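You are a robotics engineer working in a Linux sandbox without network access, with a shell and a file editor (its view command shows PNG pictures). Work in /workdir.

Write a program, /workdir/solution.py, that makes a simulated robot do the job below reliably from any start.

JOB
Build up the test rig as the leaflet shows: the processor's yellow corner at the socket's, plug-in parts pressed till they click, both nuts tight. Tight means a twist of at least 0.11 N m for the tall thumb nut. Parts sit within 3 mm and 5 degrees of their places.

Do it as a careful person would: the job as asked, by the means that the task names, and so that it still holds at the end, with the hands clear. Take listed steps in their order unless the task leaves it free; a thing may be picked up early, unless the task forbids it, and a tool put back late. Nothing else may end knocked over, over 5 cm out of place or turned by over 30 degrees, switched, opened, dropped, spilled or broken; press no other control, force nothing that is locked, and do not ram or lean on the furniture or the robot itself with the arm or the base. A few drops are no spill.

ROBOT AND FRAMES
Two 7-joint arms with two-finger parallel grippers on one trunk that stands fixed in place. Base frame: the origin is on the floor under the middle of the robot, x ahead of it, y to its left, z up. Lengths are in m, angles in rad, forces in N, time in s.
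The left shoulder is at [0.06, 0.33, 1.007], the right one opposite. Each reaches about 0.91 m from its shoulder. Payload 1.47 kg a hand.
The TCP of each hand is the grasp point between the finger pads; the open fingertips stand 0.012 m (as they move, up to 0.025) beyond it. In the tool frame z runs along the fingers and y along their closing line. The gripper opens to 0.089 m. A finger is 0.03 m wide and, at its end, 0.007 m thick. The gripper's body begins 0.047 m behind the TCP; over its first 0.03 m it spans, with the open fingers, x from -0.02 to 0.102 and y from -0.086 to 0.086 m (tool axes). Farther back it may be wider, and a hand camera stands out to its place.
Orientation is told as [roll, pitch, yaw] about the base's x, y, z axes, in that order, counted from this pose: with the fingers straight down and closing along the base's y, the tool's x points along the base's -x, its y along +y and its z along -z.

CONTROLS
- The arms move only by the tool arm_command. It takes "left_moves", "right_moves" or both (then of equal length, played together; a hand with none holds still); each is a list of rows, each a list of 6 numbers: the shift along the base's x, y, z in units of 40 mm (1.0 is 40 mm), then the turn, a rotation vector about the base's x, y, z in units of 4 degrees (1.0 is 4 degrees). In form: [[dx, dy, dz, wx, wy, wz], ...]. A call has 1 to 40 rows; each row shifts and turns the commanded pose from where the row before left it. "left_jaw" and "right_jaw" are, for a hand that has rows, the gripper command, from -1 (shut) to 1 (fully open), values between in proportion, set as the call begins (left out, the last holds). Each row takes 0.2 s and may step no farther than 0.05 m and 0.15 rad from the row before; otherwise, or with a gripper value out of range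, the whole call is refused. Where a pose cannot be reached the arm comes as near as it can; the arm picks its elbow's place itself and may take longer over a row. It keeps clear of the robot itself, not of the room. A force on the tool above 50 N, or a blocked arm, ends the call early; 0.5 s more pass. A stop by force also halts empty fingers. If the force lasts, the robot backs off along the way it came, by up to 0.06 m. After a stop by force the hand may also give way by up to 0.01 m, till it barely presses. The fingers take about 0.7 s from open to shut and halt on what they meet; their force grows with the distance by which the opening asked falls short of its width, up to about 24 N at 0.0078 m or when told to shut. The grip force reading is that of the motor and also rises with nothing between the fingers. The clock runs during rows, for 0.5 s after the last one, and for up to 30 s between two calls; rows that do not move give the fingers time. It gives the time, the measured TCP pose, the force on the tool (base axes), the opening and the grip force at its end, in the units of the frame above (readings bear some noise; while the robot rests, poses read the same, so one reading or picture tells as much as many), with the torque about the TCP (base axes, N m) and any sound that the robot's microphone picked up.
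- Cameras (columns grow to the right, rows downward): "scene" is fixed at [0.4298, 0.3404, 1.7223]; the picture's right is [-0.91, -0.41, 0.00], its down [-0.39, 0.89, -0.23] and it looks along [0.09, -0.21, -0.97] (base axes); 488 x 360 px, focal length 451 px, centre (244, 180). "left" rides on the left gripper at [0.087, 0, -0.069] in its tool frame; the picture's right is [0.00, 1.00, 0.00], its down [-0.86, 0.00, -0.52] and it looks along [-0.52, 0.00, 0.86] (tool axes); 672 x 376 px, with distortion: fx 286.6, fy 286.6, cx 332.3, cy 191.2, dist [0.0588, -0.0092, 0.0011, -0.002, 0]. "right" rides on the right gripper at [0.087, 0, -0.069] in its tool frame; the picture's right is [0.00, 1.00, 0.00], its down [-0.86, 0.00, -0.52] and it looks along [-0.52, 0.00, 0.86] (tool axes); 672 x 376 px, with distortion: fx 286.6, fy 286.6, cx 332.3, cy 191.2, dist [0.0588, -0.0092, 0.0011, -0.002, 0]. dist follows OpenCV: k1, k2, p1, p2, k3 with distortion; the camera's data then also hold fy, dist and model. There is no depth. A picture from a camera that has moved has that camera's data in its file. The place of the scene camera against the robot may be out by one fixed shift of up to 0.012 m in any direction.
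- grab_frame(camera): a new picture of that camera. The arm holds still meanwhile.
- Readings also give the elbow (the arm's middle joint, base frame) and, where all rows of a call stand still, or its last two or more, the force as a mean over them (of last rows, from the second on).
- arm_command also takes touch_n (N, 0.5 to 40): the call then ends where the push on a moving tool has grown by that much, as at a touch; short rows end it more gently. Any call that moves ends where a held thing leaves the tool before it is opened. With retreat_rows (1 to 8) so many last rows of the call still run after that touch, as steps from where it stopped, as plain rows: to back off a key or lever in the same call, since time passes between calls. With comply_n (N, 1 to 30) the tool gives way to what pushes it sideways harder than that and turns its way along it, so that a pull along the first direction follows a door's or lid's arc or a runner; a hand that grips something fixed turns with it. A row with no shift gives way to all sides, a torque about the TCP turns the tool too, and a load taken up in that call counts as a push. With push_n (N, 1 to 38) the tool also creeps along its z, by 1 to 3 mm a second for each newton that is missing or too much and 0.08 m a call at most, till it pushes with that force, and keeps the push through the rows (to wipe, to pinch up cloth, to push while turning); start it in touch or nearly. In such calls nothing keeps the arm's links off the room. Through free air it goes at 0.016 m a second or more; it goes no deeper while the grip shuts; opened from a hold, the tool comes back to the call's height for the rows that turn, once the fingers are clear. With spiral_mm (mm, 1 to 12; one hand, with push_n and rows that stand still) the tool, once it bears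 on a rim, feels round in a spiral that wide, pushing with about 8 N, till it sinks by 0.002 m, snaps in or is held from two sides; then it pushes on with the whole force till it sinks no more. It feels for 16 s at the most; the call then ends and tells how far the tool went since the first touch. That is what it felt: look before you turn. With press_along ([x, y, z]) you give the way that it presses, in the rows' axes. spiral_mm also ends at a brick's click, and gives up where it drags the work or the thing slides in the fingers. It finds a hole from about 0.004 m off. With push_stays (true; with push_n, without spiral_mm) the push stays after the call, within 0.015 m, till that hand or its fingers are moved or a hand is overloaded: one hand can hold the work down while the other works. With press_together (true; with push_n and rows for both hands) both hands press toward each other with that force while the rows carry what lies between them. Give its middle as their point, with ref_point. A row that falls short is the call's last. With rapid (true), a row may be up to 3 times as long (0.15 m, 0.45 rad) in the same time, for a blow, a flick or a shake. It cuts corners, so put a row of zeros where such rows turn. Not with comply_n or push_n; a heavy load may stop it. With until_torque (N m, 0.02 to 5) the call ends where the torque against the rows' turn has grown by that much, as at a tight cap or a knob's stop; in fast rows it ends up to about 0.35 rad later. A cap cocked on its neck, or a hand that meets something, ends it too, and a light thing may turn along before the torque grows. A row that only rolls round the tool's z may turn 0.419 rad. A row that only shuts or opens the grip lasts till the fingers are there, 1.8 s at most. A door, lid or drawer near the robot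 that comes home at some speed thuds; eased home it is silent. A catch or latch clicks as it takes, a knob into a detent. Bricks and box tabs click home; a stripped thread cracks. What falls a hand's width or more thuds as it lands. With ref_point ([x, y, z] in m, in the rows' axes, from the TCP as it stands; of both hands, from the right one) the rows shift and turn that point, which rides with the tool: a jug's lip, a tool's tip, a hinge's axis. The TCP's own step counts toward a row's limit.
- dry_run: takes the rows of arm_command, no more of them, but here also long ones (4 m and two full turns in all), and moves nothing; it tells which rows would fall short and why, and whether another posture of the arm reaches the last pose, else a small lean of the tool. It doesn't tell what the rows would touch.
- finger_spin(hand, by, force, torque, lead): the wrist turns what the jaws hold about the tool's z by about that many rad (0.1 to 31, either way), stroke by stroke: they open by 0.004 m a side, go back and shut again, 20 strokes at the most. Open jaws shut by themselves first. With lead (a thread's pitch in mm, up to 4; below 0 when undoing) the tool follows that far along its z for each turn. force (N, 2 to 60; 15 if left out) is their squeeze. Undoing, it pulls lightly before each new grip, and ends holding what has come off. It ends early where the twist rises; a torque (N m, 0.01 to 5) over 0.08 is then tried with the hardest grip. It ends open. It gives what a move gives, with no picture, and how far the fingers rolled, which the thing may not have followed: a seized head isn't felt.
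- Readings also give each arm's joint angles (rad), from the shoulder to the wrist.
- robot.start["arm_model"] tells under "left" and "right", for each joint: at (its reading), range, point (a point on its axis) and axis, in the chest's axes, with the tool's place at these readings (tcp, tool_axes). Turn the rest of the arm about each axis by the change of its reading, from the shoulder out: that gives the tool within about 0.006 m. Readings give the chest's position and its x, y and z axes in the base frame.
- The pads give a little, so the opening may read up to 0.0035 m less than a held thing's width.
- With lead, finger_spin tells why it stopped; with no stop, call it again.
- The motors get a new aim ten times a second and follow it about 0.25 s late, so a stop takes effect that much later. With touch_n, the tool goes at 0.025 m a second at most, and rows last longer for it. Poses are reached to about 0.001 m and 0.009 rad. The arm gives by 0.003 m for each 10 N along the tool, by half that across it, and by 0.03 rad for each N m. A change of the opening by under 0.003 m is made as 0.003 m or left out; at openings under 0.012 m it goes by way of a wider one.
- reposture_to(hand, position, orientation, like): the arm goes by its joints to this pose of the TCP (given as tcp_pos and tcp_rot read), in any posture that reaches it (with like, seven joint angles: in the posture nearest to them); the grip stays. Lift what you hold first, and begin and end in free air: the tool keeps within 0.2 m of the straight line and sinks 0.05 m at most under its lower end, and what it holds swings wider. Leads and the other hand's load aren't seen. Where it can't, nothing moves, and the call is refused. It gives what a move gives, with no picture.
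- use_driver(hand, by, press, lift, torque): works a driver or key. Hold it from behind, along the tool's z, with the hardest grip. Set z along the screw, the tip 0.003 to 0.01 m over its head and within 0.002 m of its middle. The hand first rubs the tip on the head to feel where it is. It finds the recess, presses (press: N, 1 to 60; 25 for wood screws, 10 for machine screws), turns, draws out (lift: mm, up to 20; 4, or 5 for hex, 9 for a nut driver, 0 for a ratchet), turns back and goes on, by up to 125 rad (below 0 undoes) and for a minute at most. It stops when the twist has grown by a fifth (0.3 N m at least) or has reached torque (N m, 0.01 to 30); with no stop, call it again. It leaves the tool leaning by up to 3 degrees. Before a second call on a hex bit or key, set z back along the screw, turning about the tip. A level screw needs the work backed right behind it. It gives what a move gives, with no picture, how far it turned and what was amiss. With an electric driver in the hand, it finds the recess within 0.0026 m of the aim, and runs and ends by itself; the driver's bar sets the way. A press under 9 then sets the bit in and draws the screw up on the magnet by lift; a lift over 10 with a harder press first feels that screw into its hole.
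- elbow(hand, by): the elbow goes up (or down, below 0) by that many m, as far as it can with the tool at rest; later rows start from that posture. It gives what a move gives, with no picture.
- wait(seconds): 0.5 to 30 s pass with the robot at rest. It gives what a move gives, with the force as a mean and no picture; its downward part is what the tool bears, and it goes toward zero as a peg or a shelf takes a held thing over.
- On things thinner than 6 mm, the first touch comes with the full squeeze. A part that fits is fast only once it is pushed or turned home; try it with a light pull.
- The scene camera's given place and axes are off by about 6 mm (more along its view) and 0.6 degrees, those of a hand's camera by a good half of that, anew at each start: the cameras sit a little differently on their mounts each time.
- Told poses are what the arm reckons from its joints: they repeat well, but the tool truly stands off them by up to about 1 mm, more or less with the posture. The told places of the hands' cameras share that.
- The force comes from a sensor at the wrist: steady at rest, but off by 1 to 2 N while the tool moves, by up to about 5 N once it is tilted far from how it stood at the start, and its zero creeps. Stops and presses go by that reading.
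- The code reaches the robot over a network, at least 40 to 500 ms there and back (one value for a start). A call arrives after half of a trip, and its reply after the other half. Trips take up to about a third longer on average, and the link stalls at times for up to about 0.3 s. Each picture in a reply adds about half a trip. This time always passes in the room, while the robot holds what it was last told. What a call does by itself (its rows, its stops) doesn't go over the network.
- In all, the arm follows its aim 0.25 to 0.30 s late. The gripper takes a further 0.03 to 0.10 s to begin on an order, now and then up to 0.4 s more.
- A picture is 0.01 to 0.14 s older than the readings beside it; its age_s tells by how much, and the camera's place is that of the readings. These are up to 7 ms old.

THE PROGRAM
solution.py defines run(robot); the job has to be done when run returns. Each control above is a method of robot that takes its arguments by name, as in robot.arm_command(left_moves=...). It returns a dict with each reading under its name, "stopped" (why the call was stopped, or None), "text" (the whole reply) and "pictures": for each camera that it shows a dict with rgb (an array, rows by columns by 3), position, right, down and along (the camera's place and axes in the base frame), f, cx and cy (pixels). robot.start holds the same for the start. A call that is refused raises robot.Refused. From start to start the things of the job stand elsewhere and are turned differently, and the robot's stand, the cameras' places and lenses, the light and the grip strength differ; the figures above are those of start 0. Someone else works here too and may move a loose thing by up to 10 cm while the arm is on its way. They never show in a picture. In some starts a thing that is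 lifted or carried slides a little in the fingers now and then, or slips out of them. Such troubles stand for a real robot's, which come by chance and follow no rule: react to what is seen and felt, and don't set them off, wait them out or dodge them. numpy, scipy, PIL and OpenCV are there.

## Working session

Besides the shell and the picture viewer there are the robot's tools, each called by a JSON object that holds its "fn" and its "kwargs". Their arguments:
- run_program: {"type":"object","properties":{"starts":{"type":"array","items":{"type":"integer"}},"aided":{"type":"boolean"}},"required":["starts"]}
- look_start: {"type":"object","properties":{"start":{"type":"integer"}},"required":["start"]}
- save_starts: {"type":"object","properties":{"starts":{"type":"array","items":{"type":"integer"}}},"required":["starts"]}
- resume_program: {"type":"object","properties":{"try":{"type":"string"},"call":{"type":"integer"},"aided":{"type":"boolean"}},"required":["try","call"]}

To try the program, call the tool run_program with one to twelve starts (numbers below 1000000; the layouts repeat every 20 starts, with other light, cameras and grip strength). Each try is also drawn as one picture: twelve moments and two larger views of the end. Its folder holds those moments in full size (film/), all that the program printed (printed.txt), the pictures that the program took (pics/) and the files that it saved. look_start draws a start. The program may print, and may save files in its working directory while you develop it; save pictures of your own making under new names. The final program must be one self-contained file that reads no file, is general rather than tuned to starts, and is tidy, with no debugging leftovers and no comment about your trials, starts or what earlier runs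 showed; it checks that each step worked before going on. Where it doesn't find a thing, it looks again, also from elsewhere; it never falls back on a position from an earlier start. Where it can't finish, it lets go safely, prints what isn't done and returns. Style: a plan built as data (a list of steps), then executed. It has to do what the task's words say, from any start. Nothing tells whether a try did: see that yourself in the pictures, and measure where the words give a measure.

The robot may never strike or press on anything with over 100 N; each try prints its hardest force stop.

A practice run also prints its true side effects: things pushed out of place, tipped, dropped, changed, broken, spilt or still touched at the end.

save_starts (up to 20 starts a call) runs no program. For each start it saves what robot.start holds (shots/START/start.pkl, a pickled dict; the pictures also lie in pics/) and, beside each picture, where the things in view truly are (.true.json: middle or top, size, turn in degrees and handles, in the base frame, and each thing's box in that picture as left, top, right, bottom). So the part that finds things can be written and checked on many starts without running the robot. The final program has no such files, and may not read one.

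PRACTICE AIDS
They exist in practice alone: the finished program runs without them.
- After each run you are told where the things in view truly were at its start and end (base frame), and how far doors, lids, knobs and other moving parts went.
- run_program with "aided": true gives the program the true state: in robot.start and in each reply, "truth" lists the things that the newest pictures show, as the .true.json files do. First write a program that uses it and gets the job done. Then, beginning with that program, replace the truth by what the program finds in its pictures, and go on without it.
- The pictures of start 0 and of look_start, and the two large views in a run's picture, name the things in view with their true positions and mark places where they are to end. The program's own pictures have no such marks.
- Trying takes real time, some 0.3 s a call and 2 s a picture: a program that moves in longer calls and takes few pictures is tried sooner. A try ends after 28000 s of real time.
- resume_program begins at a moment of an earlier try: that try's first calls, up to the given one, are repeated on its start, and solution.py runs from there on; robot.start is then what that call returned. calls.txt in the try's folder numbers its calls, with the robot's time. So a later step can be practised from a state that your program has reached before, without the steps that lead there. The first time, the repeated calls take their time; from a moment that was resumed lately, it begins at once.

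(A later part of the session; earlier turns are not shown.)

```bash
cd /workdir && cat src/d_models.py src/g_plan.py src/h_grasp.py
```

```text
# ---------------------------------------------------------------- models

FINGER_GREY = (45, 45, 45)


def finger_plate(half, end, ys):
    outline = [(end, 2.5 - half), (end, half - 2.5), (end - 2.5, half), (-40, half), (-40, -half), (end - 2.5, -half)]
    return Prism(outline, ys, FINGER_GREY, axis=1)


FINGER = Shape([finger_plate(15.8, 0.2, (2, 7)), finger_plate(15.1, -0.8, (0.2, 2)),
                Prism([(-8, -4.5), (-8, 4.5), (-11, 7.3), (-45, 7.3), (-45, -7.3), (-11, -4.5)], (7, 14), FINGER_GREY, axis=1)])
KNUCKLE = Shape([Prism([(3, -42), (3, -75), (48, -75), (19, -42), (11, -39)], (-15, 15), FINGER_GREY, axis=0)])


def finger_reach(opening):
    """How far the fingertips stand beyond the TCP."""
    return np.sqrt(50 ** 2 - (opening / 2 - 10.7) ** 2) - 24.9


def fingers(tool, opening):
    """Both fingers, then both knuckles."""
    return [Thing("finger", shape, tool @ turned(z=turn) @ at(0, opening / 2, finger_reach(opening)))
            for shape in (FINGER, KNUCKLE) for turn in (0, 180)]


BLACK, HOLE, WHITE, STEEL = (68, 70, 74), (15, 15, 18), (228, 226, 220), (165, 165, 167)
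YELLOW, BRASS, GOLD = (230, 188, 68), (195, 158, 64), (200, 178, 105)
PINK, POCKET = (178, 134, 148), (135, 98, 110)
BOARD_TOP = 17.4


def slot(x, y, size_x, size_y, top, colour, inside):
    return [block(x, y, size_x, size_y, (BOARD_TOP, top), colour),
            block(x, y, size_x - 4.2, size_y - 4.2, (top, top + 0.1), inside)]


def seat_rim(x, y, size_x, size_y):
    return [*rim(x, y, size_x, size_y, 1.5, (BOARD_TOP, 22.3), (66, 66, 70)),
            block(x, y, size_x - 3, size_y - 3, (BOARD_TOP, 19.6), (80, 81, 86))]


def plug(thickness, half, notch=None):
    """A dark tongue with gold contacts, in two pieces if it is keyed."""
    spans = [(-half, half)] if notch is None else [(-half, notch - 0.9), (notch + 0.9, half)]
    return [box((-thickness / 2 - proud, thickness / 2 + proud), (first + inset, last - inset), zs, colour)
            for first, last in spans for proud, inset, zs, colour in ((0, 0, (0, 8), (62, 64, 60)), (0.05, 0.6, (1, 5.8), GOLD))]


def socket_corner(sx, sy):
    colour = YELLOW if (sx, sy) == (-1, 1) else WHITE
    return [block(-36 + 22.25 * sx, 12 + 18 * sy, 3.1, 11.6, (22.3, 25.6), colour),
            block(-36 + 18 * sx, 12 + 22.25 * sy, 11.6, 3.1, (22.3, 25.6), colour)]


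SIGNS = [(-1, -1), (-1, 1), (1, -1), (1, 1)]
RIG = Shape([
    block(0, 0, 236, 210, (0, 6.7), (85, 89, 98)), block(0, 0, 220.4, 190, (16, BOARD_TOP), (60, 84, 68)),
    *[disc(105 * sx, 90 * sy, 5.1, (BOARD_TOP, 18.7), WHITE, sides=8) for sx, sy in SIGNS],
    block(-36, 12, 48.8, 48.8, (BOARD_TOP, 22.3), WHITE), block(-36, 12, 35.7, 35.7, (22.3, 22.4), (95, 85, 70)),
    *[prism for signs in SIGNS for prism in socket_corner(*signs)],
    *[prism for y in (-30, 54) for prism in (disc(-36, y, 8.5, (BOARD_TOP, 26.4), STEEL, sides=6),
                                              disc(-36, y, 3.9, (26.4, 39), STEEL, sides=8))],
    *seat_rim(15, 12, 16.9, 53), *seat_rim(55, -22, 33.2, 33.2),
    *slot(99, 18, 8, 91.4, 27.9, WHITE, (130, 130, 120)), *slot(60, 54, 8, 28, 27.9, WHITE, (130, 130, 120)),
    *slot(66, -73, 8, 26.4, 25.9, BLACK, HOLE),
    *slot(-30, -62, 139.8, 8, 25.9, BLACK, HOLE), *slot(-30, -84, 139.8, 8, 25.9, BLACK, HOLE),
    *slot(-96, 72, 9, 16.4, 26.8, BLACK, HOLE), *slot(-96, 38, 10.8, 14.4, 26.8, (195, 82, 80), (80, 18, 18)),
    *slot(-96, 3, 9, 22.4, 26.8, (126, 88, 162), (45, 20, 65)),
    *slot(-96, -36, 9, 19.4, 26.8, (75, 115, 205), (20, 35, 80)),
    *[block(x, 87, 17.1, 15, (BOARD_TOP, 30.5), (170, 170, 175)) for x in range(-61, 12, 24)],
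    *[disc(31, y, 4.8, (BOARD_TOP, 23.7), (122, 122, 126), sides=8) for y in range(7, 71, 9)]], 2.5, side_light=0.33)

HOLDER = Shape([block(0, 0, 289.2, 159, (0, 8), PINK), *[block(*pocket, (8, 14.2), POCKET) for pocket in (
    (-120.3, 43, 10.6, 19.2), (-120.3, -37, 12.2, 17.3), (-70.3, 43, 10.7, 25.2), (-70.3, -37, 10.7, 22.3),
    (-20.1, 0, 10.1, 142.7), (21.9, 0, 10.1, 142.7), (68.1, -47, 10.1, 29.3), (68.1, 38, 10.1, 30.9),
    (120, 6, 10.1, 94.5))]], 2.5, side_light=0.45)
PEGS = ((-20.3, -50.8), (18, -86.9))
TRAY = Shape([box((-36.5, 37), (-103, 27.2), (0, 8), PINK), block(0, 0, 36.5, 36.5, (8, 18), PINK),
              *[disc(*peg, 3.5, (8, 18), PINK, sides=6) for peg in PEGS]], 2.5, side_light=0.4)

EASEL = Shape([Prism([(0, -3), (278, 157), (0, 200)], (-214, 214), WHITE, axis=1)], 10)
LEAFLET_FOOT = Shape([block(23, 0, 76, 420, (0, 65), (205, 205, 205)), *[  # its lowest row of pictures, seen from above
    block(23, y, 48, 52, (65, 66), (grey, grey, grey)) for y, grey in ((152, 115), (50, 115), (-50, 65), (-150, 50))]], 10)

LONG_SINK = Shape([block(0, 0, 11.8, 48.2, (0, 3.6), BRASS),
                   *[block(0, 3.9 * k, 11.8, 1.4, (3.6, 18), BRASS) for k in range(-6, 7)]],
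                  shades=[block(0, 0, 2, 46, (3.6, 14), (40, 28, 8))], side_light=0.45)
SQUARE_SINK = Shape([block(0, 0, 28, 28, (0, 2.8), (35, 75, 145)),
                     *[block(x, y, 1.8, 1.8, (2.8, 14.8), (70, 135, 225))
                       for x in np.linspace(-13.15, 13.15, 8) for y in np.linspace(-13.15, 13.15, 8)]], 2.0, side_light=0.3)
PROCESSOR = Shape([block(0, 0, 40.3, 40.3, (0, 2.5), (55, 85, 64)), block(0, 0, 35.4, 35.4, (2.5, 4.6), (175, 175, 175)),
                   Prism([(-17.1, 17.1), (-17.1, 5.2), (-5.2, 17.1)], (4.6, 4.7), YELLOW)])
COOLER = Shape([block(0, 0, 19.3, 103.5, (0, 2.8), (215, 215, 215)), block(0, 0, 55, 55, (0, 20), (155, 155, 158)),
                *[disc(0, y, 6.6, (2.8, 2.9), (80, 80, 80), sides=12) for y in (-42, 42)],
                *rim(0, 0, 55.2, 55.2, 2.2, (20, 23.7), (65, 65, 70))])
NUT = Shape([disc(0, 0, 12.7, (0, 22.7), (200, 120, 42)), disc(0, 0, 17.8, (22.7, 32.7), (190, 148, 58)),
             disc(0, 0, 5.1, (32.7, 32.8), (25, 15, 5), sides=8)], 1.2)
FAN = Shape([Prism([(25, -22.2), (25, 22.2), (22.2, 25), (-22.2, 25), (-25, 22.2), (-25, -22.2), (-22.2, -25), (22.2, -25)],
                   (0, 11.5), (64, 63, 64)),
             disc(0, 0, 20.1, (11.5, 11.6), (195, 120, 82)), disc(0, 0, 16, (11.5, 11.65), (66, 65, 68)),
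             *[disc(20.2 * sx, 20.2 * sy, 2.7, (-0.1, 11.6), HOLE, sides=8) for sx, sy in SIGNS],
             disc(0, 0, 20.1, (-0.1, 0), (195, 120, 82)),
             block(0, 0, 2, 46, (-0.15, 0), (64, 63, 64)), block(0, 0, 46, 2, (-0.15, 0), (64, 63, 64))],
            shades=[disc(0, 0, 44, (-0.05, 11.55), (115, 62, 34))])
MEMORY = Shape([*plug(1.4, 66.5), block(0, 0, 5.7, 132.4, (7.2, 34), (195, 45, 45)),
                *[block(0, 58.3 - 6 * k, 6.6, 3.1, (22.4, 34.1), (84, 70, 72)) for k in range(5)]])
BEEPER = Shape([*plug(2.5, 5.3), disc(0, 0, 13.2, (8, 21.3), (57, 57, 61)),
                disc(0, 0, 2.1, (21.3, 21.4), WHITE, sides=8)], 1.2)
STARTER = Shape([*plug(4, 4.4), block(0, 0, 13.9, 13.9, (8, 19.4), (222, 212, 207)),
                 disc(0, 0, 9.5, (19.4, 22.3), (228, 82, 78))], 1.2)
DISPLAY = Shape([*plug(2.5, 8.6, -3), block(0, 0, 1.7, 25.6, (7.5, 34.6), (106, 70, 145)),
                 box((-4.9, -0.8), (-9.7, 9.7), (14.3, 29.4), (55, 60, 62))], 1.2)
CLOCK = Shape([*plug(2.5, 7.1, 2.5), block(0, 0, 1.7, 23.7, (7.3, 35.4), (80, 100, 180)),
               disc(0, 22, 19.4, (-5, -1.7), (205, 175, 182), axis=0)], 1.2)
GRAPHICS = Shape([*plug(1.6, 43, 31.1), box((-0.8, 0.8), (-74.6, 61.9), (7.7, 64.2), (72, 70, 74)),
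                  box((-11.9, 3.1), (61.7, 62.4), (8.4, 69.3), STEEL), box((-4.8, -0.8), (-65.4, 47.8), (14, 59.7), (175, 177, 182)),
                  box((-11.8, -4.8), (-67.5, 49.8), (11.1, 59.9), (80, 82, 92)),
                  disc(-10.9, 35.7, 42.6, (-11.9, -11.8), (30, 30, 32), axis=0),
                  disc(-10.9, 35.7, 15.5, (-12, -11.8), (80, 160, 100), axis=0)], 2.0)
NETWORK = Shape([*plug(1.6, 11.4, -2.8), box((-0.8, 0.8), (-36, 25.9), (8, 52.2), (68, 108, 76)),
                 box((-12.9, 3.3), (25.9, 26.5), (8.6, 59.9), STEEL), box((-12.8, -0.8), (8, 25.9), (22.5, 37.6), STEEL),
                 box((-1.9, -0.8), (-18.4, -4.1), (21.9, 35.2), (55, 55, 58))])
FLASH = Shape([*plug(1.4, 10.3, -5.4), block(0, 0, 4.6, 21.5, (7, 80), (222, 122, 48)),
               block(-2.35, 0, 0.1, 15.7, (20.5, 72.1), (50, 50, 55))])


# ---------------------------------------------------------------- the plan


@dataclass
class Hold:
    """Two faces to close on. In `frame` they lie across y and span x to either side and z from floor to top."""
    frame: np.ndarray
    width: float
    half: float
    floor: float
    top: float

    def pointing(self, flip, lean):
        """The pose of fingertips that point at the middle of the hold."""
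        return self.frame @ tool_pose((0, 0, (self.floor + self.top) / 2), flip, lean)


def holds(turns, width, half, floor, top, x=0.0, y=0.0):
    return [Hold(at(x, y, 0, turn), width, half, floor, top) for turn in turns]


@dataclass
class Step:
    """One part of the leaflet: where it is kept, how it is held, where it goes and how it is fixed there."""
    name: str
    shape: Shape
    store: str  # "table", "tray" or "holder"
    stored: np.ndarray  # its pose there
    holds: list
    seat: np.ndarray  # in the rig's frame
    fixing: str  # "lay", "drop", "screw" or "plug"
    lead_in: float  # the height over the seat at which it meets its rim, stud or slot
    period: int = 360  # it fits as well when turned by this many degrees
    button_on_top: bool = False

    @property
    def stands(self):
        """Whether the part can be set down upright on the table."""
        return self.store == "table" or self.fixing == "drop"

    def seats(self, rig):
        """The poses in which the part may end."""
        return [rig.pose @ self.seat @ at(yaw=yaw) for yaw in range(0, 360, self.period)]


PLAN = [
    Step("long heat sink", LONG_SINK, "table", turned(y=90),
         holds([0], 48.2, 5.9, 4, 18) + holds([90], 11.8, 24, 5, 18), at(15, 12, 20.5), "plug", 2.3, 180),
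    Step("square heat sink", SQUARE_SINK, "table", at(), holds([0, 90], 28, 14, 5, 14.8), at(55, -22, 20.5), "plug", 2.3, 90),
    Step("processor", PROCESSOR, "tray", at(0, 0, 18), holds([0, 90], 40.3, 20, -0.6, 4.6), at(-36, 12, 22.4), "drop", 5),
    Step("cooler", COOLER, "table", at(), holds([90], 55, 27, 10, 23.7), at(-36, 12, 27.4), "lay", 11.6, 180),
    Step("first thumb nut", NUT, "tray", at(*PEGS[0], 8), holds([0, 45, 90, 135], 17.8, 4, 23.5, 32.7),
         at(-36, 54, 30.6), "screw", 8.4, 45),
    Step("second thumb nut", NUT, "tray", at(*PEGS[1], 8), holds([0, 45, 90, 135], 17.8, 4, 23.5, 32.7),
         at(-36, -30, 30.6), "screw", 8.4, 45),
    Step("fan", FAN, "table", at(), holds([0, 90], 50, 22, 4.8, 11.5), at(-36, 12, 48), "plug", 3.1, 90),
    Step("first memory module", MEMORY, "holder", at(21.9, 0, 8), holds([90], 5.7, 30, 14, 34),
         at(-30, -62, 20.9, 90), "plug", 5),
    Step("second memory module", MEMORY, "holder", at(-20.1, 0, 8), holds([90], 5.7, 30, 14, 34),
         at(-30, -84, 20.9, 90), "plug", 5),
    Step("clock module", CLOCK, "holder", at(-70.2, -37, 8), holds([90], 5.2, 8, 12, 32, x=-1.8),
         at(-96, -36, 20.8), "plug", 6),
    Step("code display", DISPLAY, "holder", at(-70.2, 43, 8), holds([90], 5.8, 9.7, 13, 29.4, x=-2.05),
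         at(-96, 3, 20.8), "plug", 6),
    Step("start module", STARTER, "holder", at(-120.2, -37, 8), holds([0, 90], 13.9, 7, 9.5, 19.4),
         at(-96, 38, 20.8), "plug", 6, 180, button_on_top=True),
    Step("beeper", BEEPER, "holder", at(-120.2, 43, 8), holds([15, 105], 13.2, 3, 9.5, 21.3),  # on its flats
         at(-96, 72, 20.8), "plug", 6, 180),
    Step("graphics card", GRAPHICS, "holder", at(120, 6, 8),  # its second hold lies between its two neighbours there
         holds([90], 12.6, 30, 35, 60, x=-5.5, y=-2) + holds([90], 12.6, 12, 45, 60, x=-5.5, y=-23),
         at(99, 18, 21), "plug", 6.9),
    Step("network card", NETWORK, "holder", at(68.1, 38, 8), holds([90], 2.7, 12, 20, 50, x=-0.55, y=-10),
         at(60, 54, 21), "plug", 6.9),
    Step("flash drive", FLASH, "holder", at(68.1, -47, 8), holds([90], 4.6, 10.7, 55, 80),
         at(66, -73, 20.9), "plug", 5),
]


# ---------------------------------------------------------------- grasps and routes

CARRY_Z = TABLE_Z + 110  # nothing on the table is as high as this
LEANS = (-25.5, 50.5)
HAND_BODY = Shape([box((-20, 102), (-86, 86), (-77, -47), FINGER_GREY),
                   box((-45, 110), (-70, 70), (-260, -77), FINGER_GREY)], 20)


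def distance(points, thing, limit):
    """About how far the nearest of some points is from a thing, if that is under the limit."""
    shape, points = thing.shape, apply(inverse(thing.pose), points)
    points = points[((points > shape.low - limit) & (points < shape.high + limit)).all(1)]
    if not len(points):
        return limit
    return min(limit, *[(points @ prism.normals.T - prism.offsets).max(1).min() for prism in shape.prisms])


def clearance(tool, opening, obstacles, limit=6.0):
    """How far the hand is from the obstacles, up to the limit; its body has to keep clear of the table, too."""
    pieces = [*fingers(tool, opening), Thing("hand", HAND_BODY, tool)]
    vertices = np.vstack([piece.vertices for piece in pieces])
    points = np.vstack([apply(thing.pose, thing.shape.points) for thing in obstacles])
    points = points[points[:, 2] > vertices[:, 2].min() - limit]
    return min(*[distance(points, piece, limit) for piece in pieces], *[distance(vertices, thing, limit) for thing in obstacles],
               pieces[-1].vertices[:, 2].min() - TABLE_Z - 3)


def roomiest_opening(tool, width, spares, obstacles):
    """The opening round a held width that leaves the fingers most room on both sides, and that room."""
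    closed = clearance(tool, width, obstacles)
    return max((min(closed, spare, clearance(tool, width + 2 * spare, obstacles)), width + 2 * spare)
               for spare in spares)[::-1]


def support(shape, pose):
    """The plane just over the table on which a shape lies, in its own frame, as (normal, level)."""
    return pose[2, :3], (shape.vertices @ pose[2, :3]).min() + 1.2


def best_grip(hold, tip, planes):
    """Slides fingers that point as `tip` does till they cover the hold well and stay over the planes.

    Returns the tool's pose in the part's frame and the area that a pad covers.
    """
    outline = apply(tip, FINGER.prisms[0].corners * (1, 0, 1))
    across = np.linspace(-hold.half, hold.half, 21)
    face = np.array([(x, 0, z) for x in across for z in np.linspace(hold.floor, hold.top, 21)])
    seen = apply(inverse(tip) @ hold.frame, face)
    sides, depths = (grid.ravel() for grid in np.meshgrid(np.arange(-20, 20.5), np.arange(-15, 15, 0.25)))
    allowed = depths < seen[:, 2].min() + 30
    for normal, level in planes:
        allowed &= (outline @ normal).min() + sides * (normal @ tip[:3, 0]) + depths * (normal @ tip[:3, 2]) > level - 0.25
    sides, depths = sides[allowed], depths[allowed]
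    if not len(sides):
        return None, 0.0
    covered = (np.abs(seen[:, 0] - sides[:, None]) < 14.5) & (seen[:, 2] < depths[:, None] - 0.8)
    areas = covered.mean(1) * 2 * hold.half * (hold.top - hold.floor)
    off_centre = np.abs(covered @ face[:, 0]) / np.maximum(covered.sum(1), 1)
    best = np.argmax(np.sqrt(areas) - 0.4 * off_centre - 0.03 * np.abs(sides) + 0.02 * depths)
    return tip @ at(sides[best], 0, depths[best] - finger_reach(hold.width)), areas[best]


def carried(tool, things=()):
    """The tool's pose raised till the fingers and what they hold pass over everything."""
    lowest = min(thing.vertices[:, 2].min() for thing in (*fingers(tool, 20), Thing("hand", HAND_BODY, tool), *things))
    return raised(tool, max(0, CARRY_Z - lowest))


def overhead(arm, tool, things=()):
    """The carrying pose over a tool's pose; far out, the fingers point outward to keep it in reach."""
    middle, sideways = at(*tool[:3, 3]), unit(np.cross(tool[:3, 3] - arm.kinematics.shoulder, UP))
    for angle in (0, 5, 10, 15):
        tilt = middle @ frame(axes=rotation(sideways * angle * DEG)) @ inverse(middle)
        pose = carried(tilt @ tool, moved(things, tilt))
        if arm.reaches(raised(pose, 10)):
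            return pose
    return carried(tool, things)


@dataclass
class Route:
    """One way to hold a part and to get it somewhere."""
    cost: float
    grip: np.ndarray  # the tool in the part's frame
    width: float  # between the pads
    opening: float  # to take it
    grounded: bool = False  # the fingertips have to reach down to what the part lies on
    arm: Arm = None
    target: np.ndarray = None  # where the part is let go or handed over
    release: float = None  # the opening to let go of it
    onward: object = None  # the route of the arm that takes the part over


def cost_of(route):
    return route.cost if route else np.inf


def workable(tool, roll=0.3):
    return abs(tool[2, 1]) < roll and tool[2, 2] < 0 and LEANS[0] < lean_of(tool) < LEANS[1]


def slant(tool):
    """What it costs that the fingers do not point straight down."""
    return (np.arccos(np.clip(-tool[2, 2], -1, 1)) / DEG / 20) ** 2


def strain(arm, tool, others=()):
    """How awkward it is for an arm to bring its tool to a pose and to some others."""
    margins = []
    for goal in (tool, *others):
        angles = arm.kinematics.posture(goal)
        if angles is None:
            return np.inf
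        margins.append(arm.kinematics.margin(angles))
    return 0.06 / (min(margins) + 0.05) + max(0, -tool[1, 3] * arm.outward) / 400


def lifting(arm, part, pose, grip):
    """How awkward it is to hold a part at a pose and to lift it from there."""
    low = strain(arm, pose @ grip)
    return low if low == np.inf else max(low, strain(arm, overhead(arm, pose @ grip, [Thing(part.name, part.shape, pose)])))


def placed(route, part, poses, obstacles, bound=np.inf):
    """The route led on to the best of some (cost, pose of the part), or None if it would cost more than the bound."""
    best = None
    for cost, pose in sorted(poses, key=lambda entry: entry[0]):
        cost += route.cost
        if cost < bound:
            cost += lifting(route.arm, part, pose, route.grip)
        if cost < bound:
            release, spare = roomiest_opening(pose @ route.grip, route.width, (4, 2.5, 1.5), obstacles)
            if spare > 0.5 and cost + 0.5 / spare < bound:
                bound = cost + 0.5 / spare
                best = replace(route, cost=bound, target=pose, release=release)
    return best


def by_holds(part, step, arms, obstacles, targets):
    """The cheapest route that takes a part by one of its holds, or None.

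    `targets(hold, tip)` gives the plane that the fingers have to stay over, and a list of (cost, pose of the part).
    """
    options = []
    for hold in step.holds:
        for flip in (0, 180):
            for angle in range(-180, 180, 5):
                tip = hold.pointing(flip, angle)
                if workable(part.pose @ tip, 0.77):
                    plane, poses = targets(hold, tip)
                    if poses:
                        options.append((slant(part.pose @ tip) + min(cost for cost, _ in poses), poses, hold, tip, plane))
    best, resting = None, [support(part.shape, part.pose)] if part.on is None else []
    for least, poses, hold, tip, plane in sorted(options, key=lambda option: option[0]):
        if least > cost_of(best):
            break
        grip, area = best_grip(hold, tip, [plane, *resting])
        if area < 25:
            continue
        efforts = {arm: lifting(arm, part, part.pose, grip) for arm in arms}
        if min(efforts.values()) == np.inf:
            continue
        opening, room = roomiest_opening(part.pose @ grip, hold.width, (7, 4, 2.5), obstacles)
        for arm in arms if room > 1.2 else ():
            cost = slant(part.pose @ tip) + 100 / area + 1.5 / room + efforts[arm]
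            best = placed(Route(cost, grip, hold.width, opening, arm=arm), part, poses, obstacles, cost_of(best)) or best
    return best


def to_seat(step, rig):
    height = step.lead_in if step.fixing in ("drop", "screw") else 0
    poses = [seat @ at(z=height) for seat in step.seats(rig)]

    def targets(hold, tip):
        allowed = workable(tip, 0.05) and (step.fixing not in ("drop", "screw") or slant(tip) < 0.025)
        return hold and (UP, hold.floor), [(slant(tip), pose) for pose in poses if allowed]

    return targets


def free_spots(room):
    """The best places to set something down, as (cost, place), from how far each cell is from the bare table's end."""
    costs = np.where(room > 32, 40 / (room + 1) + np.linalg.norm(CELLS - (480, 0), axis=2) / 200, np.inf)
    spots = []
    while len(spots) < 6 and costs.min() < np.inf:
        cell = np.unravel_index(costs.argmin(), costs.shape)
        spots.append((costs[cell], CELLS[cell]))
        costs[np.linalg.norm(CELLS - CELLS[cell], axis=2) < 60] = np.inf
    return spots


def to_table(shape, resting, room):
    """Onto free spots, let go so little tilted that the part falls into the given resting attitude."""
    footprint = apply(resting, shape.points[::5] - shape.middle)
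    places = []
    for cost, spot in free_spots(room):
        for yaw in range(0, 360, 45):
            cells = np.clip((apply(at(*spot, 0, yaw), footprint)[:, :2] - AREA[0]) / CELL, 0, np.array(room.shape) - 1).astype(int)
            places.append((cost + 60 * np.mean(room[tuple(cells.T)] < 5), at(*spot, 0, yaw)))

    def targets(_, tip):
        lean = lean_of(resting @ tip)
        tilt = np.clip(np.clip(lean, LEANS[0] + 0.5, LEANS[1] - 0.5) - lean, -20, 20)
        attitude = resting @ frame(axes=rotation(tip[:3, 1] * tilt * DEG))
        if not workable(attitude @ tip):
            return None, []
        centred = on_table(shape, shifted(attitude, -apply(attitude, shape.middle)))
        return support(shape, attitude), [(cost + abs(tilt) / 10 + slant(attitude @ tip), place @ centred) for cost, place in places]

    return targets
```

```bash
cd /workdir && cat src/j_work.py
```

```text
# ---------------------------------------------------------------- the work

ATTEMPTS = 14
NUT_TORQUE = 0.15  # N m
NUT_PITCH = 0.7
PLUG_FORCE = 20  # N
STUCK_WEIGHT = 2.3  # N; no part weighs as much


def grips(route):
    return max(0.5, route.width - max(4, route.width / 7)) < route.arm.opening < route.width + 2


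def in_tool(part, route):
    """A part's pose in a hand that has just closed on it; the pads centre and align it."""
    off = untwist(inverse(route.arm.pose) @ part.pose @ route.grip)
    return twist(off * (1, 0, 1, 0, 1, 0)) @ inverse(route.grip)


def present_route(part):
    """The grip in which a part is held now."""
    arm = part.on
    return Route(0, inverse(part.in_tool), arm.opening, min(arm.opening + 8, FULL_OPENING), arm=arm)


class Builder(Bench):
    # ------------------------------------------------------------ planning

    def route_by_holds(self, step, part):
        """A route by the part's own holds, to the seat or into an upright stand, and the action that it ends with."""
        obstacles = [*self.besides(part), self.easel]
        if route := by_holds(part, step, self.arms, obstacles, to_seat(step, self.rig)):
            return route, self.install
        if step.store == "table":
            return by_holds(part, step, self.arms, obstacles, to_table(part.shape, at(), self.room())), self.set_down
        return None, None

    def route_to_seat(self, step, part, routes, arms):
        """The best of some pinches that leads to the seat, in one hand or by way of the other."""
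        obstacles = [*self.besides(part), self.easel]
        route = by_pinches(part, routes, arms, obstacles, to_seat(step, self.rig))
        if cost_of(route) < 4:
            return route
        onward = seatings(part, step, [arm.other for arm in arms], self.rig, obstacles)
        return min(route, by_handover(part, routes, onward, obstacles, self.easel), key=cost_of)

    def route_to_table(self, step, part, routes, arms):
        """The best of some pinches that leads to a free spot, upright if it can be, else lying."""
        obstacles, room = [*self.besides(part), self.easel], self.room()
        restings = [frame(axes=levelled(part)[:3, :3]), *Locator.FACES[2:]]
        restings = [at()] + restings if step.stands else [resting for resting in restings if resting[2, 2] < 0.5]
        if isinstance(part.on, Arm):
            restings.append(frame(axes=(FINGERS_DOWN @ part.in_tool)[:3, :3]))
        for resting in restings:
            if route := by_pinches(part, routes, arms, obstacles, to_table(part.shape, resting, room)):
                return route
        return None

    def moves_for(self, step, part):
        """The moves, as (action, route), that bring a part to its seat or at least to a better place on the table."""
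        held, route = isinstance(part.on, Arm), None
        if step.fixing == "drop" and not held and len(part.misses) < 2 and (route := drag(part, step.seats(self.rig)[0], self.arms)):
            return [(self.coax, route)]
        if not held and len(part.misses) < 2:
            route, last = self.route_by_holds(step, part)
        if not route and (held or len(part.misses) < 5):
            choice = ([present_route(part)], [part.on]) if held else (pinches(part, step, self.besides(part)), self.arms)
            route, last = self.route_to_seat(step, part, *choice) if part.setbacks < 3 else None, self.install
            if not route:
                route, last = self.route_to_table(step, part, *choice), self.set_down
        if not route and part.on is None:
            if route := shove(part, self.arms, [*self.besides(part), self.easel]):
                return [(self.push_aside, route)]
            part.lost, part.misses = True, ()
            raise Trouble("it offers no grip")
        if not route:
            raise Impasse("there is no way to move it")
        moves = [(self.hand_over, route), (last, route.onward)] if route.onward else [(last, route)]
        return moves if held else [(self.take, route), *moves]

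    # ------------------------------------------------------------ taking

    def sight(self, part, arm, wide=False):
        """Refines the pose of a part that is about to be taken. One in a pocket sits where the pocket is."""
        view = self.look(arm)
        if part.stray:
            self.follow(part, view)
            return
        self.track(self.base_of(part), view, wide)
        if part.on is not None:
            tilt = 2 if part.on.shape is HOLDER else 0.05
            seen = fit([part], [view], self.besides(part), (0.7, 0.7, 0.05, tilt, tilt, 1), part.pose, reaches=(7, 4, 2))
            if seen.quality < 0.3:
                part.on, part.lost, part.stray = None, True, True
                raise Trouble("it is not in its place")
            if part.on.shape is not HOLDER:
                seen.move([part])
        elif part.pose[2, 2] < 0.9:
            turn = at(*part.middle) @ turned(z=180) @ at(*-part.middle)
            as_is, about = [fit(moved([part], motion), [view], self.besides(part), (2, 2, 0.3, 0.01, 0.01, 3), reaches=(4, 2))
                            for motion in (np.eye(4), turn)]
            if about.quality > as_is.quality + 0.03:
                part.pose = about.motion @ turn @ part.pose

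    def follow(self, part, view):
        """Refines the place and heading of a stray part by one more view, unless the fingers hide it."""
        others = self.besides(part)
        if len(Edges(view, part, others, 2).points) < 65:
            return
        part.views = [*part.views, view]
        fit([part], part.views, others, (2, 2, 2, 0.01, 0.01, 4), reaches=(4, 2)).move([part])
        seen = fit([part], [view], others, (1.5, 1.5, 0.2, 0.01, 0.01, 1.5), reaches=(5, 2))
        if seen.quality < 0.25:
            part.lost = True
            raise Trouble("it is not where it was")
        seen.move([part])

    def take(self, step, part, route):
        arm, planned, tool = route.arm, Thing(part.name, part.shape, part.pose), part.pose @ route.grip
        back = unit(UP - tool[2, 1] * tool[:3, 1])  # upward, along the pads
        over = (part.vertices @ back).max() - (fingers(tool, 20)[0].vertices @ back).min()
        self.travel(arm, overhead(arm, shifted(tool, back * (over + 15))))
        arm.grip(route.opening)
        for height in (over + 15, over + 4, 0):
            self.sight(part, arm, wide=height > 0)
            if length(part.middle - planned.middle) > 8 or angle_between(part.pose, planned.pose) > 12:
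                raise Trouble("it lies otherwise than planned")
            try:
                if height:
                    arm.approach(shifted(part.pose @ route.grip, back * height), back)
                else:
                    self.reach_down(part.pose @ route.grip, route, back)
                    self.lift(part, route)
            except Trouble:
                part.misses, part.lost = (*part.misses, route.grip), part.stray
                arm.grip(route.opening)
                arm.move(shifted(arm.pose, back * (over + 15)), 10)
                self.take_stock()
                raise

    @staticmethod
    def reach_down(tool, route, back):
        """Brings the open fingers round a part; for a thin one they find the ground by touch."""
        arm = route.arm
        if route.grounded:
            advance = max(0, finger_reach(route.width) - finger_reach(route.opening))
            short = arm.feel(shifted(tool, 3 * back), back=back) + 3
            if short < 4.5:
                short = arm.feel(shifted(tool, -(2.5 + advance) * back), 2, 1, back) - 2.5
                arm.move(shifted(arm.aim, (advance + 0.1) * back))
        else:
            short = arm.feel(tool, back=back)
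        note("short", short)
        if short > 2.5 + route.grounded:
            raise Trouble("the fingers met something on the way to it")

    @staticmethod
    def lift(part, route):
        arm, unloaded = route.arm, route.arm.reading("force")
        arm.grip(0)
        if not grips(route):
            raise Trouble("the fingers did not close on it")
        held, down = in_tool(part, route), arm.pose
        arm.move(raised(down, 9), 3)
        note("lifted", arm.reading("force") - unloaded)
        if unloaded[2] - arm.reading("force")[2] > STUCK_WEIGHT:
            arm.feel(down)
            raise Trouble("it did not come up")
        part.on, part.in_tool, part.stray, part.views = arm, held, False, ()

    def push_aside(self, step, part, route):
        arm, tool, way = route.arm, part.pose @ route.grip, gap(part.pose, route.target)[0]
        self.travel(arm, overhead(arm, tool))
        arm.grip(0)
        self.sight(part, arm, wide=True)
        tool, part.lost, part.stray, part.misses = part.pose @ route.grip, True, True, ()
        arm.approach(raised(tool, 4))
        arm.feel(raised(tool, -2), 2, 1)
        arm.move(raised(arm.pose, 0.8))
        short = arm.feel(shifted(arm.aim, way), 4, back=-unit(way))
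        note("pushed", length(way) - short)
        arm.move(shifted(arm.pose, -5 * unit(way) + 2 * UP))
        part.pose = shifted(part.pose, way - short * unit(way))

    def coax(self, step, part, route):
        """Draws a flat part that rides on its rim into the seat, with the fingertips on its top."""
        arm, tool, way = route.arm, part.pose @ route.grip, gap(part.pose, route.target)[0] * (1, 1, 0)
        self.travel(arm, overhead(arm, tool))
        arm.grip(0)
        part.lost, part.misses = True, (*part.misses, route.grip)
        arm.approach(raised(tool, 6))
        arm.feel(raised(tool, -3), 2, 1)
        arm.push(2.5, rows_between(arm.pose, shifted(arm.pose, way + 2 * unit(way)), 0.3))
        arm.move(raised(arm.pose, 30), 10)

    # ------------------------------------------------------------ from hand to hand

    def bring(self, part, target):
        self.travel(part.on, overhead(part.on, target @ inverse(part.in_tool), [Thing(part.name, part.shape, target)]))
        self.in_hand(part.on)

    @staticmethod
    def come_near(arm, goal):
        """Brings the idle arm in from its own side, ending with a straight move."""
        aside = shifted(goal, (0, 90 * arm.outward, 0))
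        arm.swing_to(aside if arm.reaches(aside) else goal)
        arm.move(goal)

    def measure(self, part, views):
        """Finds how a part sits in the fingers from the other hand's views, and puts it where that hand sees it."""
        arm, own = part.on, self.look(part.on)
        hand, tips = fingers(arm.pose, arm.opening), arm.pose @ at(z=finger_reach(arm.opening) - 6)
        seen = fit(hand[:2], views, [part, *hand[2:]], (1.5, 1.5, 1.5, 0.2, 0.2, 0.2), tips, reaches=(5, 3, 2))
        seen.move([part, own, *hand, *own.fingers])
        tool, tips, results = seen.motion @ arm.pose, seen.motion @ tips, []
        for shift, turn in ((0, 0), (5, 0), (0, -12), (0, 12), (0, -28), (0, 28)):
            motion = tips @ at(z=shift) @ turned(y=turn) @ inverse(tips)
            seen = fit(moved([part], motion), [*views, own], hand, (3, 1, 3, 3, 8, 3), tips, reaches=(7, 4, 2))
            results.append((seen.quality - 0.03 * bool(shift or turn), seen.motion @ motion @ part.pose))
        quality, pose = max(results, key=lambda result: result[0])
        note("measured", quality, _d(untwist(inverse(tips) @ pose @ inverse(part.pose) @ tips)))
        if quality < 0.35:
            raise Trouble("it does not sit in the fingers as it should")
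        part.pose, part.in_tool = pose, inverse(tool) @ pose

    def inspect(self, part):
        """Shows a held part to the other hand's camera, in case it has slid in the fingers."""
        arm, viewer, views = part.on, part.on.other, []
        self.travel(arm, at(430, 0, MEETING_HEIGHT) @ turned(x=-90 * arm.outward) @ FINGERS_DOWN)
        self.in_hand(arm)
        viewer.grip(FULL_OPENING)
        for tilt in (90, 35):
            tool = turned(x=-tilt * viewer.outward) @ tool_pose((0, 0, 0), 90 * viewer.outward)
            ray = (tool @ CAMERA_MOUNT)[:3, :3] @ (0, -0.2, 1) * (150 + 0.45 * length(part.shape.high - part.shape.low))
            tool = shifted(tool, part.middle - ray - (tool @ CAMERA_MOUNT)[:3, 3])
            viewer.move(tool) if views else self.come_near(viewer, tool)
            views.append(viewer.look())
        viewer.move(shifted(viewer.pose, (0, 100 * viewer.outward, 30)))
        self.measure(part, views)

    def hand_over(self, step, part, route):
        onward, taker, views = route.onward, route.onward.arm, []

        def room(offset):
            return Hands([replace(onward, grip=onward.grip @ offset)]).gaps(Hands([present_route(part)]))[0]

        self.bring(part, route.target)
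        taker.grip(onward.opening)
        waiting = part.pose @ onward.grip @ at(z=-STANDOFF)
        self.come_near(taker, waiting)
        offsets = [at(yaw=50), at(yaw=-50), at(y=50), at(y=-50), at(x=-50), at(x=50)]
        offsets = [offset for offset in offsets if taker.is_near(waiting @ offset) and room(at(z=-STANDOFF) @ offset) > 12]
        for offset in (*offsets[:2], at()):
            taker.move(waiting @ offset)
            views.append(taker.look())
        self.measure(part, views)
        note("room", room(at()))
        if room(at()) < 0:
            raise Trouble("the hands are in each other's way")
        tool = part.pose @ onward.grip
        try:
            taker.move(tool @ at(z=-45))
            if taker.feel(tool, back=-tool[:3, 2]) > 2.5:
                raise Trouble("the hands met")
            taker.grip(0)
            if not grips(onward):
                raise Trouble("the other hand did not get hold of it")
            part.on, part.in_tool = taker, in_tool(part, onward)
        finally:
            leaving = route if part.on is taker else onward
            leaving.arm.grip(leaving.opening)
            leaving.arm.move(leaving.arm.pose @ at(z=-STANDOFF), 12)

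    # ------------------------------------------------------------ putting

    def let_go(self, part, opening, base):
        arm = part.on
        self.in_hand(arm)
        arm.grip(opening)
        part.on = base
        arm.move(raised(arm.pose, 45), 15)

    def set_down(self, step, part, route):
        arm = part.on
        self.bring(part, route.target)
        goal = route.target @ inverse(part.in_tool)
        if arm.feel(raised(goal, 4)) > 8:
            self.take_stock()
            raise Trouble("the place on the table is not free")
        arm.feel(raised(goal, -4), 2, 1)
        self.let_go(part, route.release, None)
        if step.store == "table" and part.pose[2, 2] > 0.9:
            part.pose = levelled(part)
        else:
            part.lost = part.stray = True

    def install(self, step, part, route):
        arm, seat = part.on, frame(step.seat[:3, 3], (inverse(self.rig.pose) @ route.target)[:3, :3])

        def goal(height):
            return self.rig.pose @ raised(seat, height) @ inverse(part.in_tool)

        def height():
            return arm.pose[2, 3] - goal(0)[2, 3]

        self.bring(part, self.rig.pose @ seat)
        for room in (25, 10):
            self.track(self.rig, self.look(arm), wide=True)
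            arm.approach(goal(step.lead_in + room))
        self.track(self.rig, self.look(arm))
        if arm.feel(goal(step.lead_in + 4)) < 1.5:
            arm.settle(goal(step.lead_in + 4), part.in_tool[:3, 3])
        clicks = self.link.clicks
        arm.feel(goal(-3), 2.5, 1.5)
        note("touch", height(), arm.reading("force"))
        if step.fixing != "drop" and height() > step.lead_in - (3.2 if step.fixing == "screw" else 1.5):
            arm.push(8, spiral_mm=3)
            note("spiral", height())
        if step.fixing == "plug" and not self.press_home(arm, clicks):
            arm.move(raised(arm.pose, 25), 5)
            self.inspect(part)
            raise Trouble("it did not click home")
        tight = step.fixing != "screw" or self.tighten(arm)
        note("pressed", height())
        self.let_go(part, route.release, self.rig)
        part.pose = self.rig.pose @ seat
        if not (tight and self.is_seated(step, part, arm)):
            part.on, part.lost, part.stray = None, True, True
            raise Trouble("it is not in its seat")

    def press_home(self, arm, clicks):
        for attempt in range(3):
            if self.link.clicks > clicks:
                break
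            if attempt:
                arm.wiggle()
                note("wiggled")
            arm.push(PLUG_FORCE + 2 * attempt)
        arm.push(1.5, (STILL,) * 5)
        return self.link.clicks > clicks

    def tighten(self, arm):
        for _ in range(4):
            stopped = self.link.call("finger_spin", hand=arm.side, by=31, force=15, torque=NUT_TORQUE, lead=NUT_PITCH)["stopped"]
            arm.aim = arm.pose
            if stopped:
                return "torque asked" in stopped
        return False

    def is_seated(self, step, part, arm):
        """Whether a part is seen in its seat. One that has not clicked is looked at from two more sides."""
        views = [self.look(arm)]
        self.track(self.rig, views[0])
        if step.fixing == "plug" and fit([part], views, self.besides(part), (0.7, 0.7, 1.5, 2, 2, 2)).quality > 0.3:
            return True
        yaw = heading(arm.pose @ FINGERS_DOWN)
        views += self.look_round(arm, part.middle[:2], (yaw + 120, yaw - 120))
        seen = fit([part], views, self.besides(part), (2, 2, 2, 4, 4, 4), reaches=(7, 4, 2))
        note("seated", seen.quality, _d(seen.change))
        shift, tilt = (1.5, 2.3) if step.fixing == "drop" else (2.2, 3.5)
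        return seen.quality > 0.35 and length(seen.change[:3]) < shift and length(seen.change[3:5]) < tilt * DEG

    # ------------------------------------------------------------ the steps

    def update(self, step, part):
        """Makes sure that it is known where the rig and a part are."""
        if isinstance(part.on, Arm):
            part.on.grip(0)
            self.in_hand(part.on)
            if part.on.opening < 0.5:
                part.on, part.lost, part.stray = None, True, True
        if not isinstance(part.on, Arm):
            part.setbacks = 0
        for base in (self.rig, self.base_of(part)):
            if base.lost and not base.stray and not self.find_again(base):
                if base is not part:
                    raise Trouble(f"the {base.name} cannot be found")
                part.stray = True
        if part.lost:
            self.recover(step, part)

    def recover(self, step, part):
        """Finds a lost part, which may also have fallen flat on the table, back into its pocket or into its seat."""
        store = self.stores.get(step.store)
        homes = [(self.rig, seat) for seat in step.seats(self.rig)] + ([(store, store.pose @ step.stored)] if store else [])
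        self.locate(part, [pose for _, pose in homes])
        for base, pose in homes:
            tolerances = (2, 8) if base.shape is HOLDER else (1.5, 2.5)
            if is_close(part.pose, pose, *tolerances) and (base is store or step.fixing in ("drop", "lay")):
                part.on, part.pose, part.stray = base, pose, False
        if part.stray and not store and np.abs(part.vertices - apply(levelled(part), part.shape.vertices)).max() < 2:
            part.pose, part.stray = levelled(part), False

    def carry_out(self, step):
        part = self.parts[step.name]
        for _ in range(ATTEMPTS):
            try:
                self.update(step, part)
                for action, route in self.moves_for(step, part) if part.on is not self.rig else ():
                    action(step, part, route)
            except Trouble as trouble:
                print(f"{step.name}: {trouble}")
                part.setbacks += 1
            if part.on is self.rig:
                return
        raise Impasse(f"{ATTEMPTS} attempts failed")

    def withdraw(self, step):
        """Lays the step's part down if it is still held, and takes both hands away."""
        part = self.parts[step.name]
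        if isinstance(part.on, Arm):
            arm, held = part.on, present_route(part)
            if route := self.route_to_table(step, part, [held], [arm]):
                self.bring(part, route.target)
            arm.feel(raised(arm.pose, TABLE_Z - arm.pose[2, 3]), step=10)
            self.let_go(part, held.opening, None)
        for arm in self.arms:
            self.park(arm)


def run(robot):
    builder, step = Builder(robot), PLAN[0]
    try:
        builder.get_bearings()
        for step in PLAN:
            builder.carry_out(step)
    except (Trouble, Impasse) as reason:
        undone = [later.name for later in PLAN if builder.parts[later.name].on is not builder.rig]
        print(f"Stopped at the {step.name}: {reason}. Not done: {', '.join(undone)}.")
    try:
        builder.withdraw(step)
    except Trouble as trouble:
        print(f"The hands could not be taken away: {trouble}.")
```

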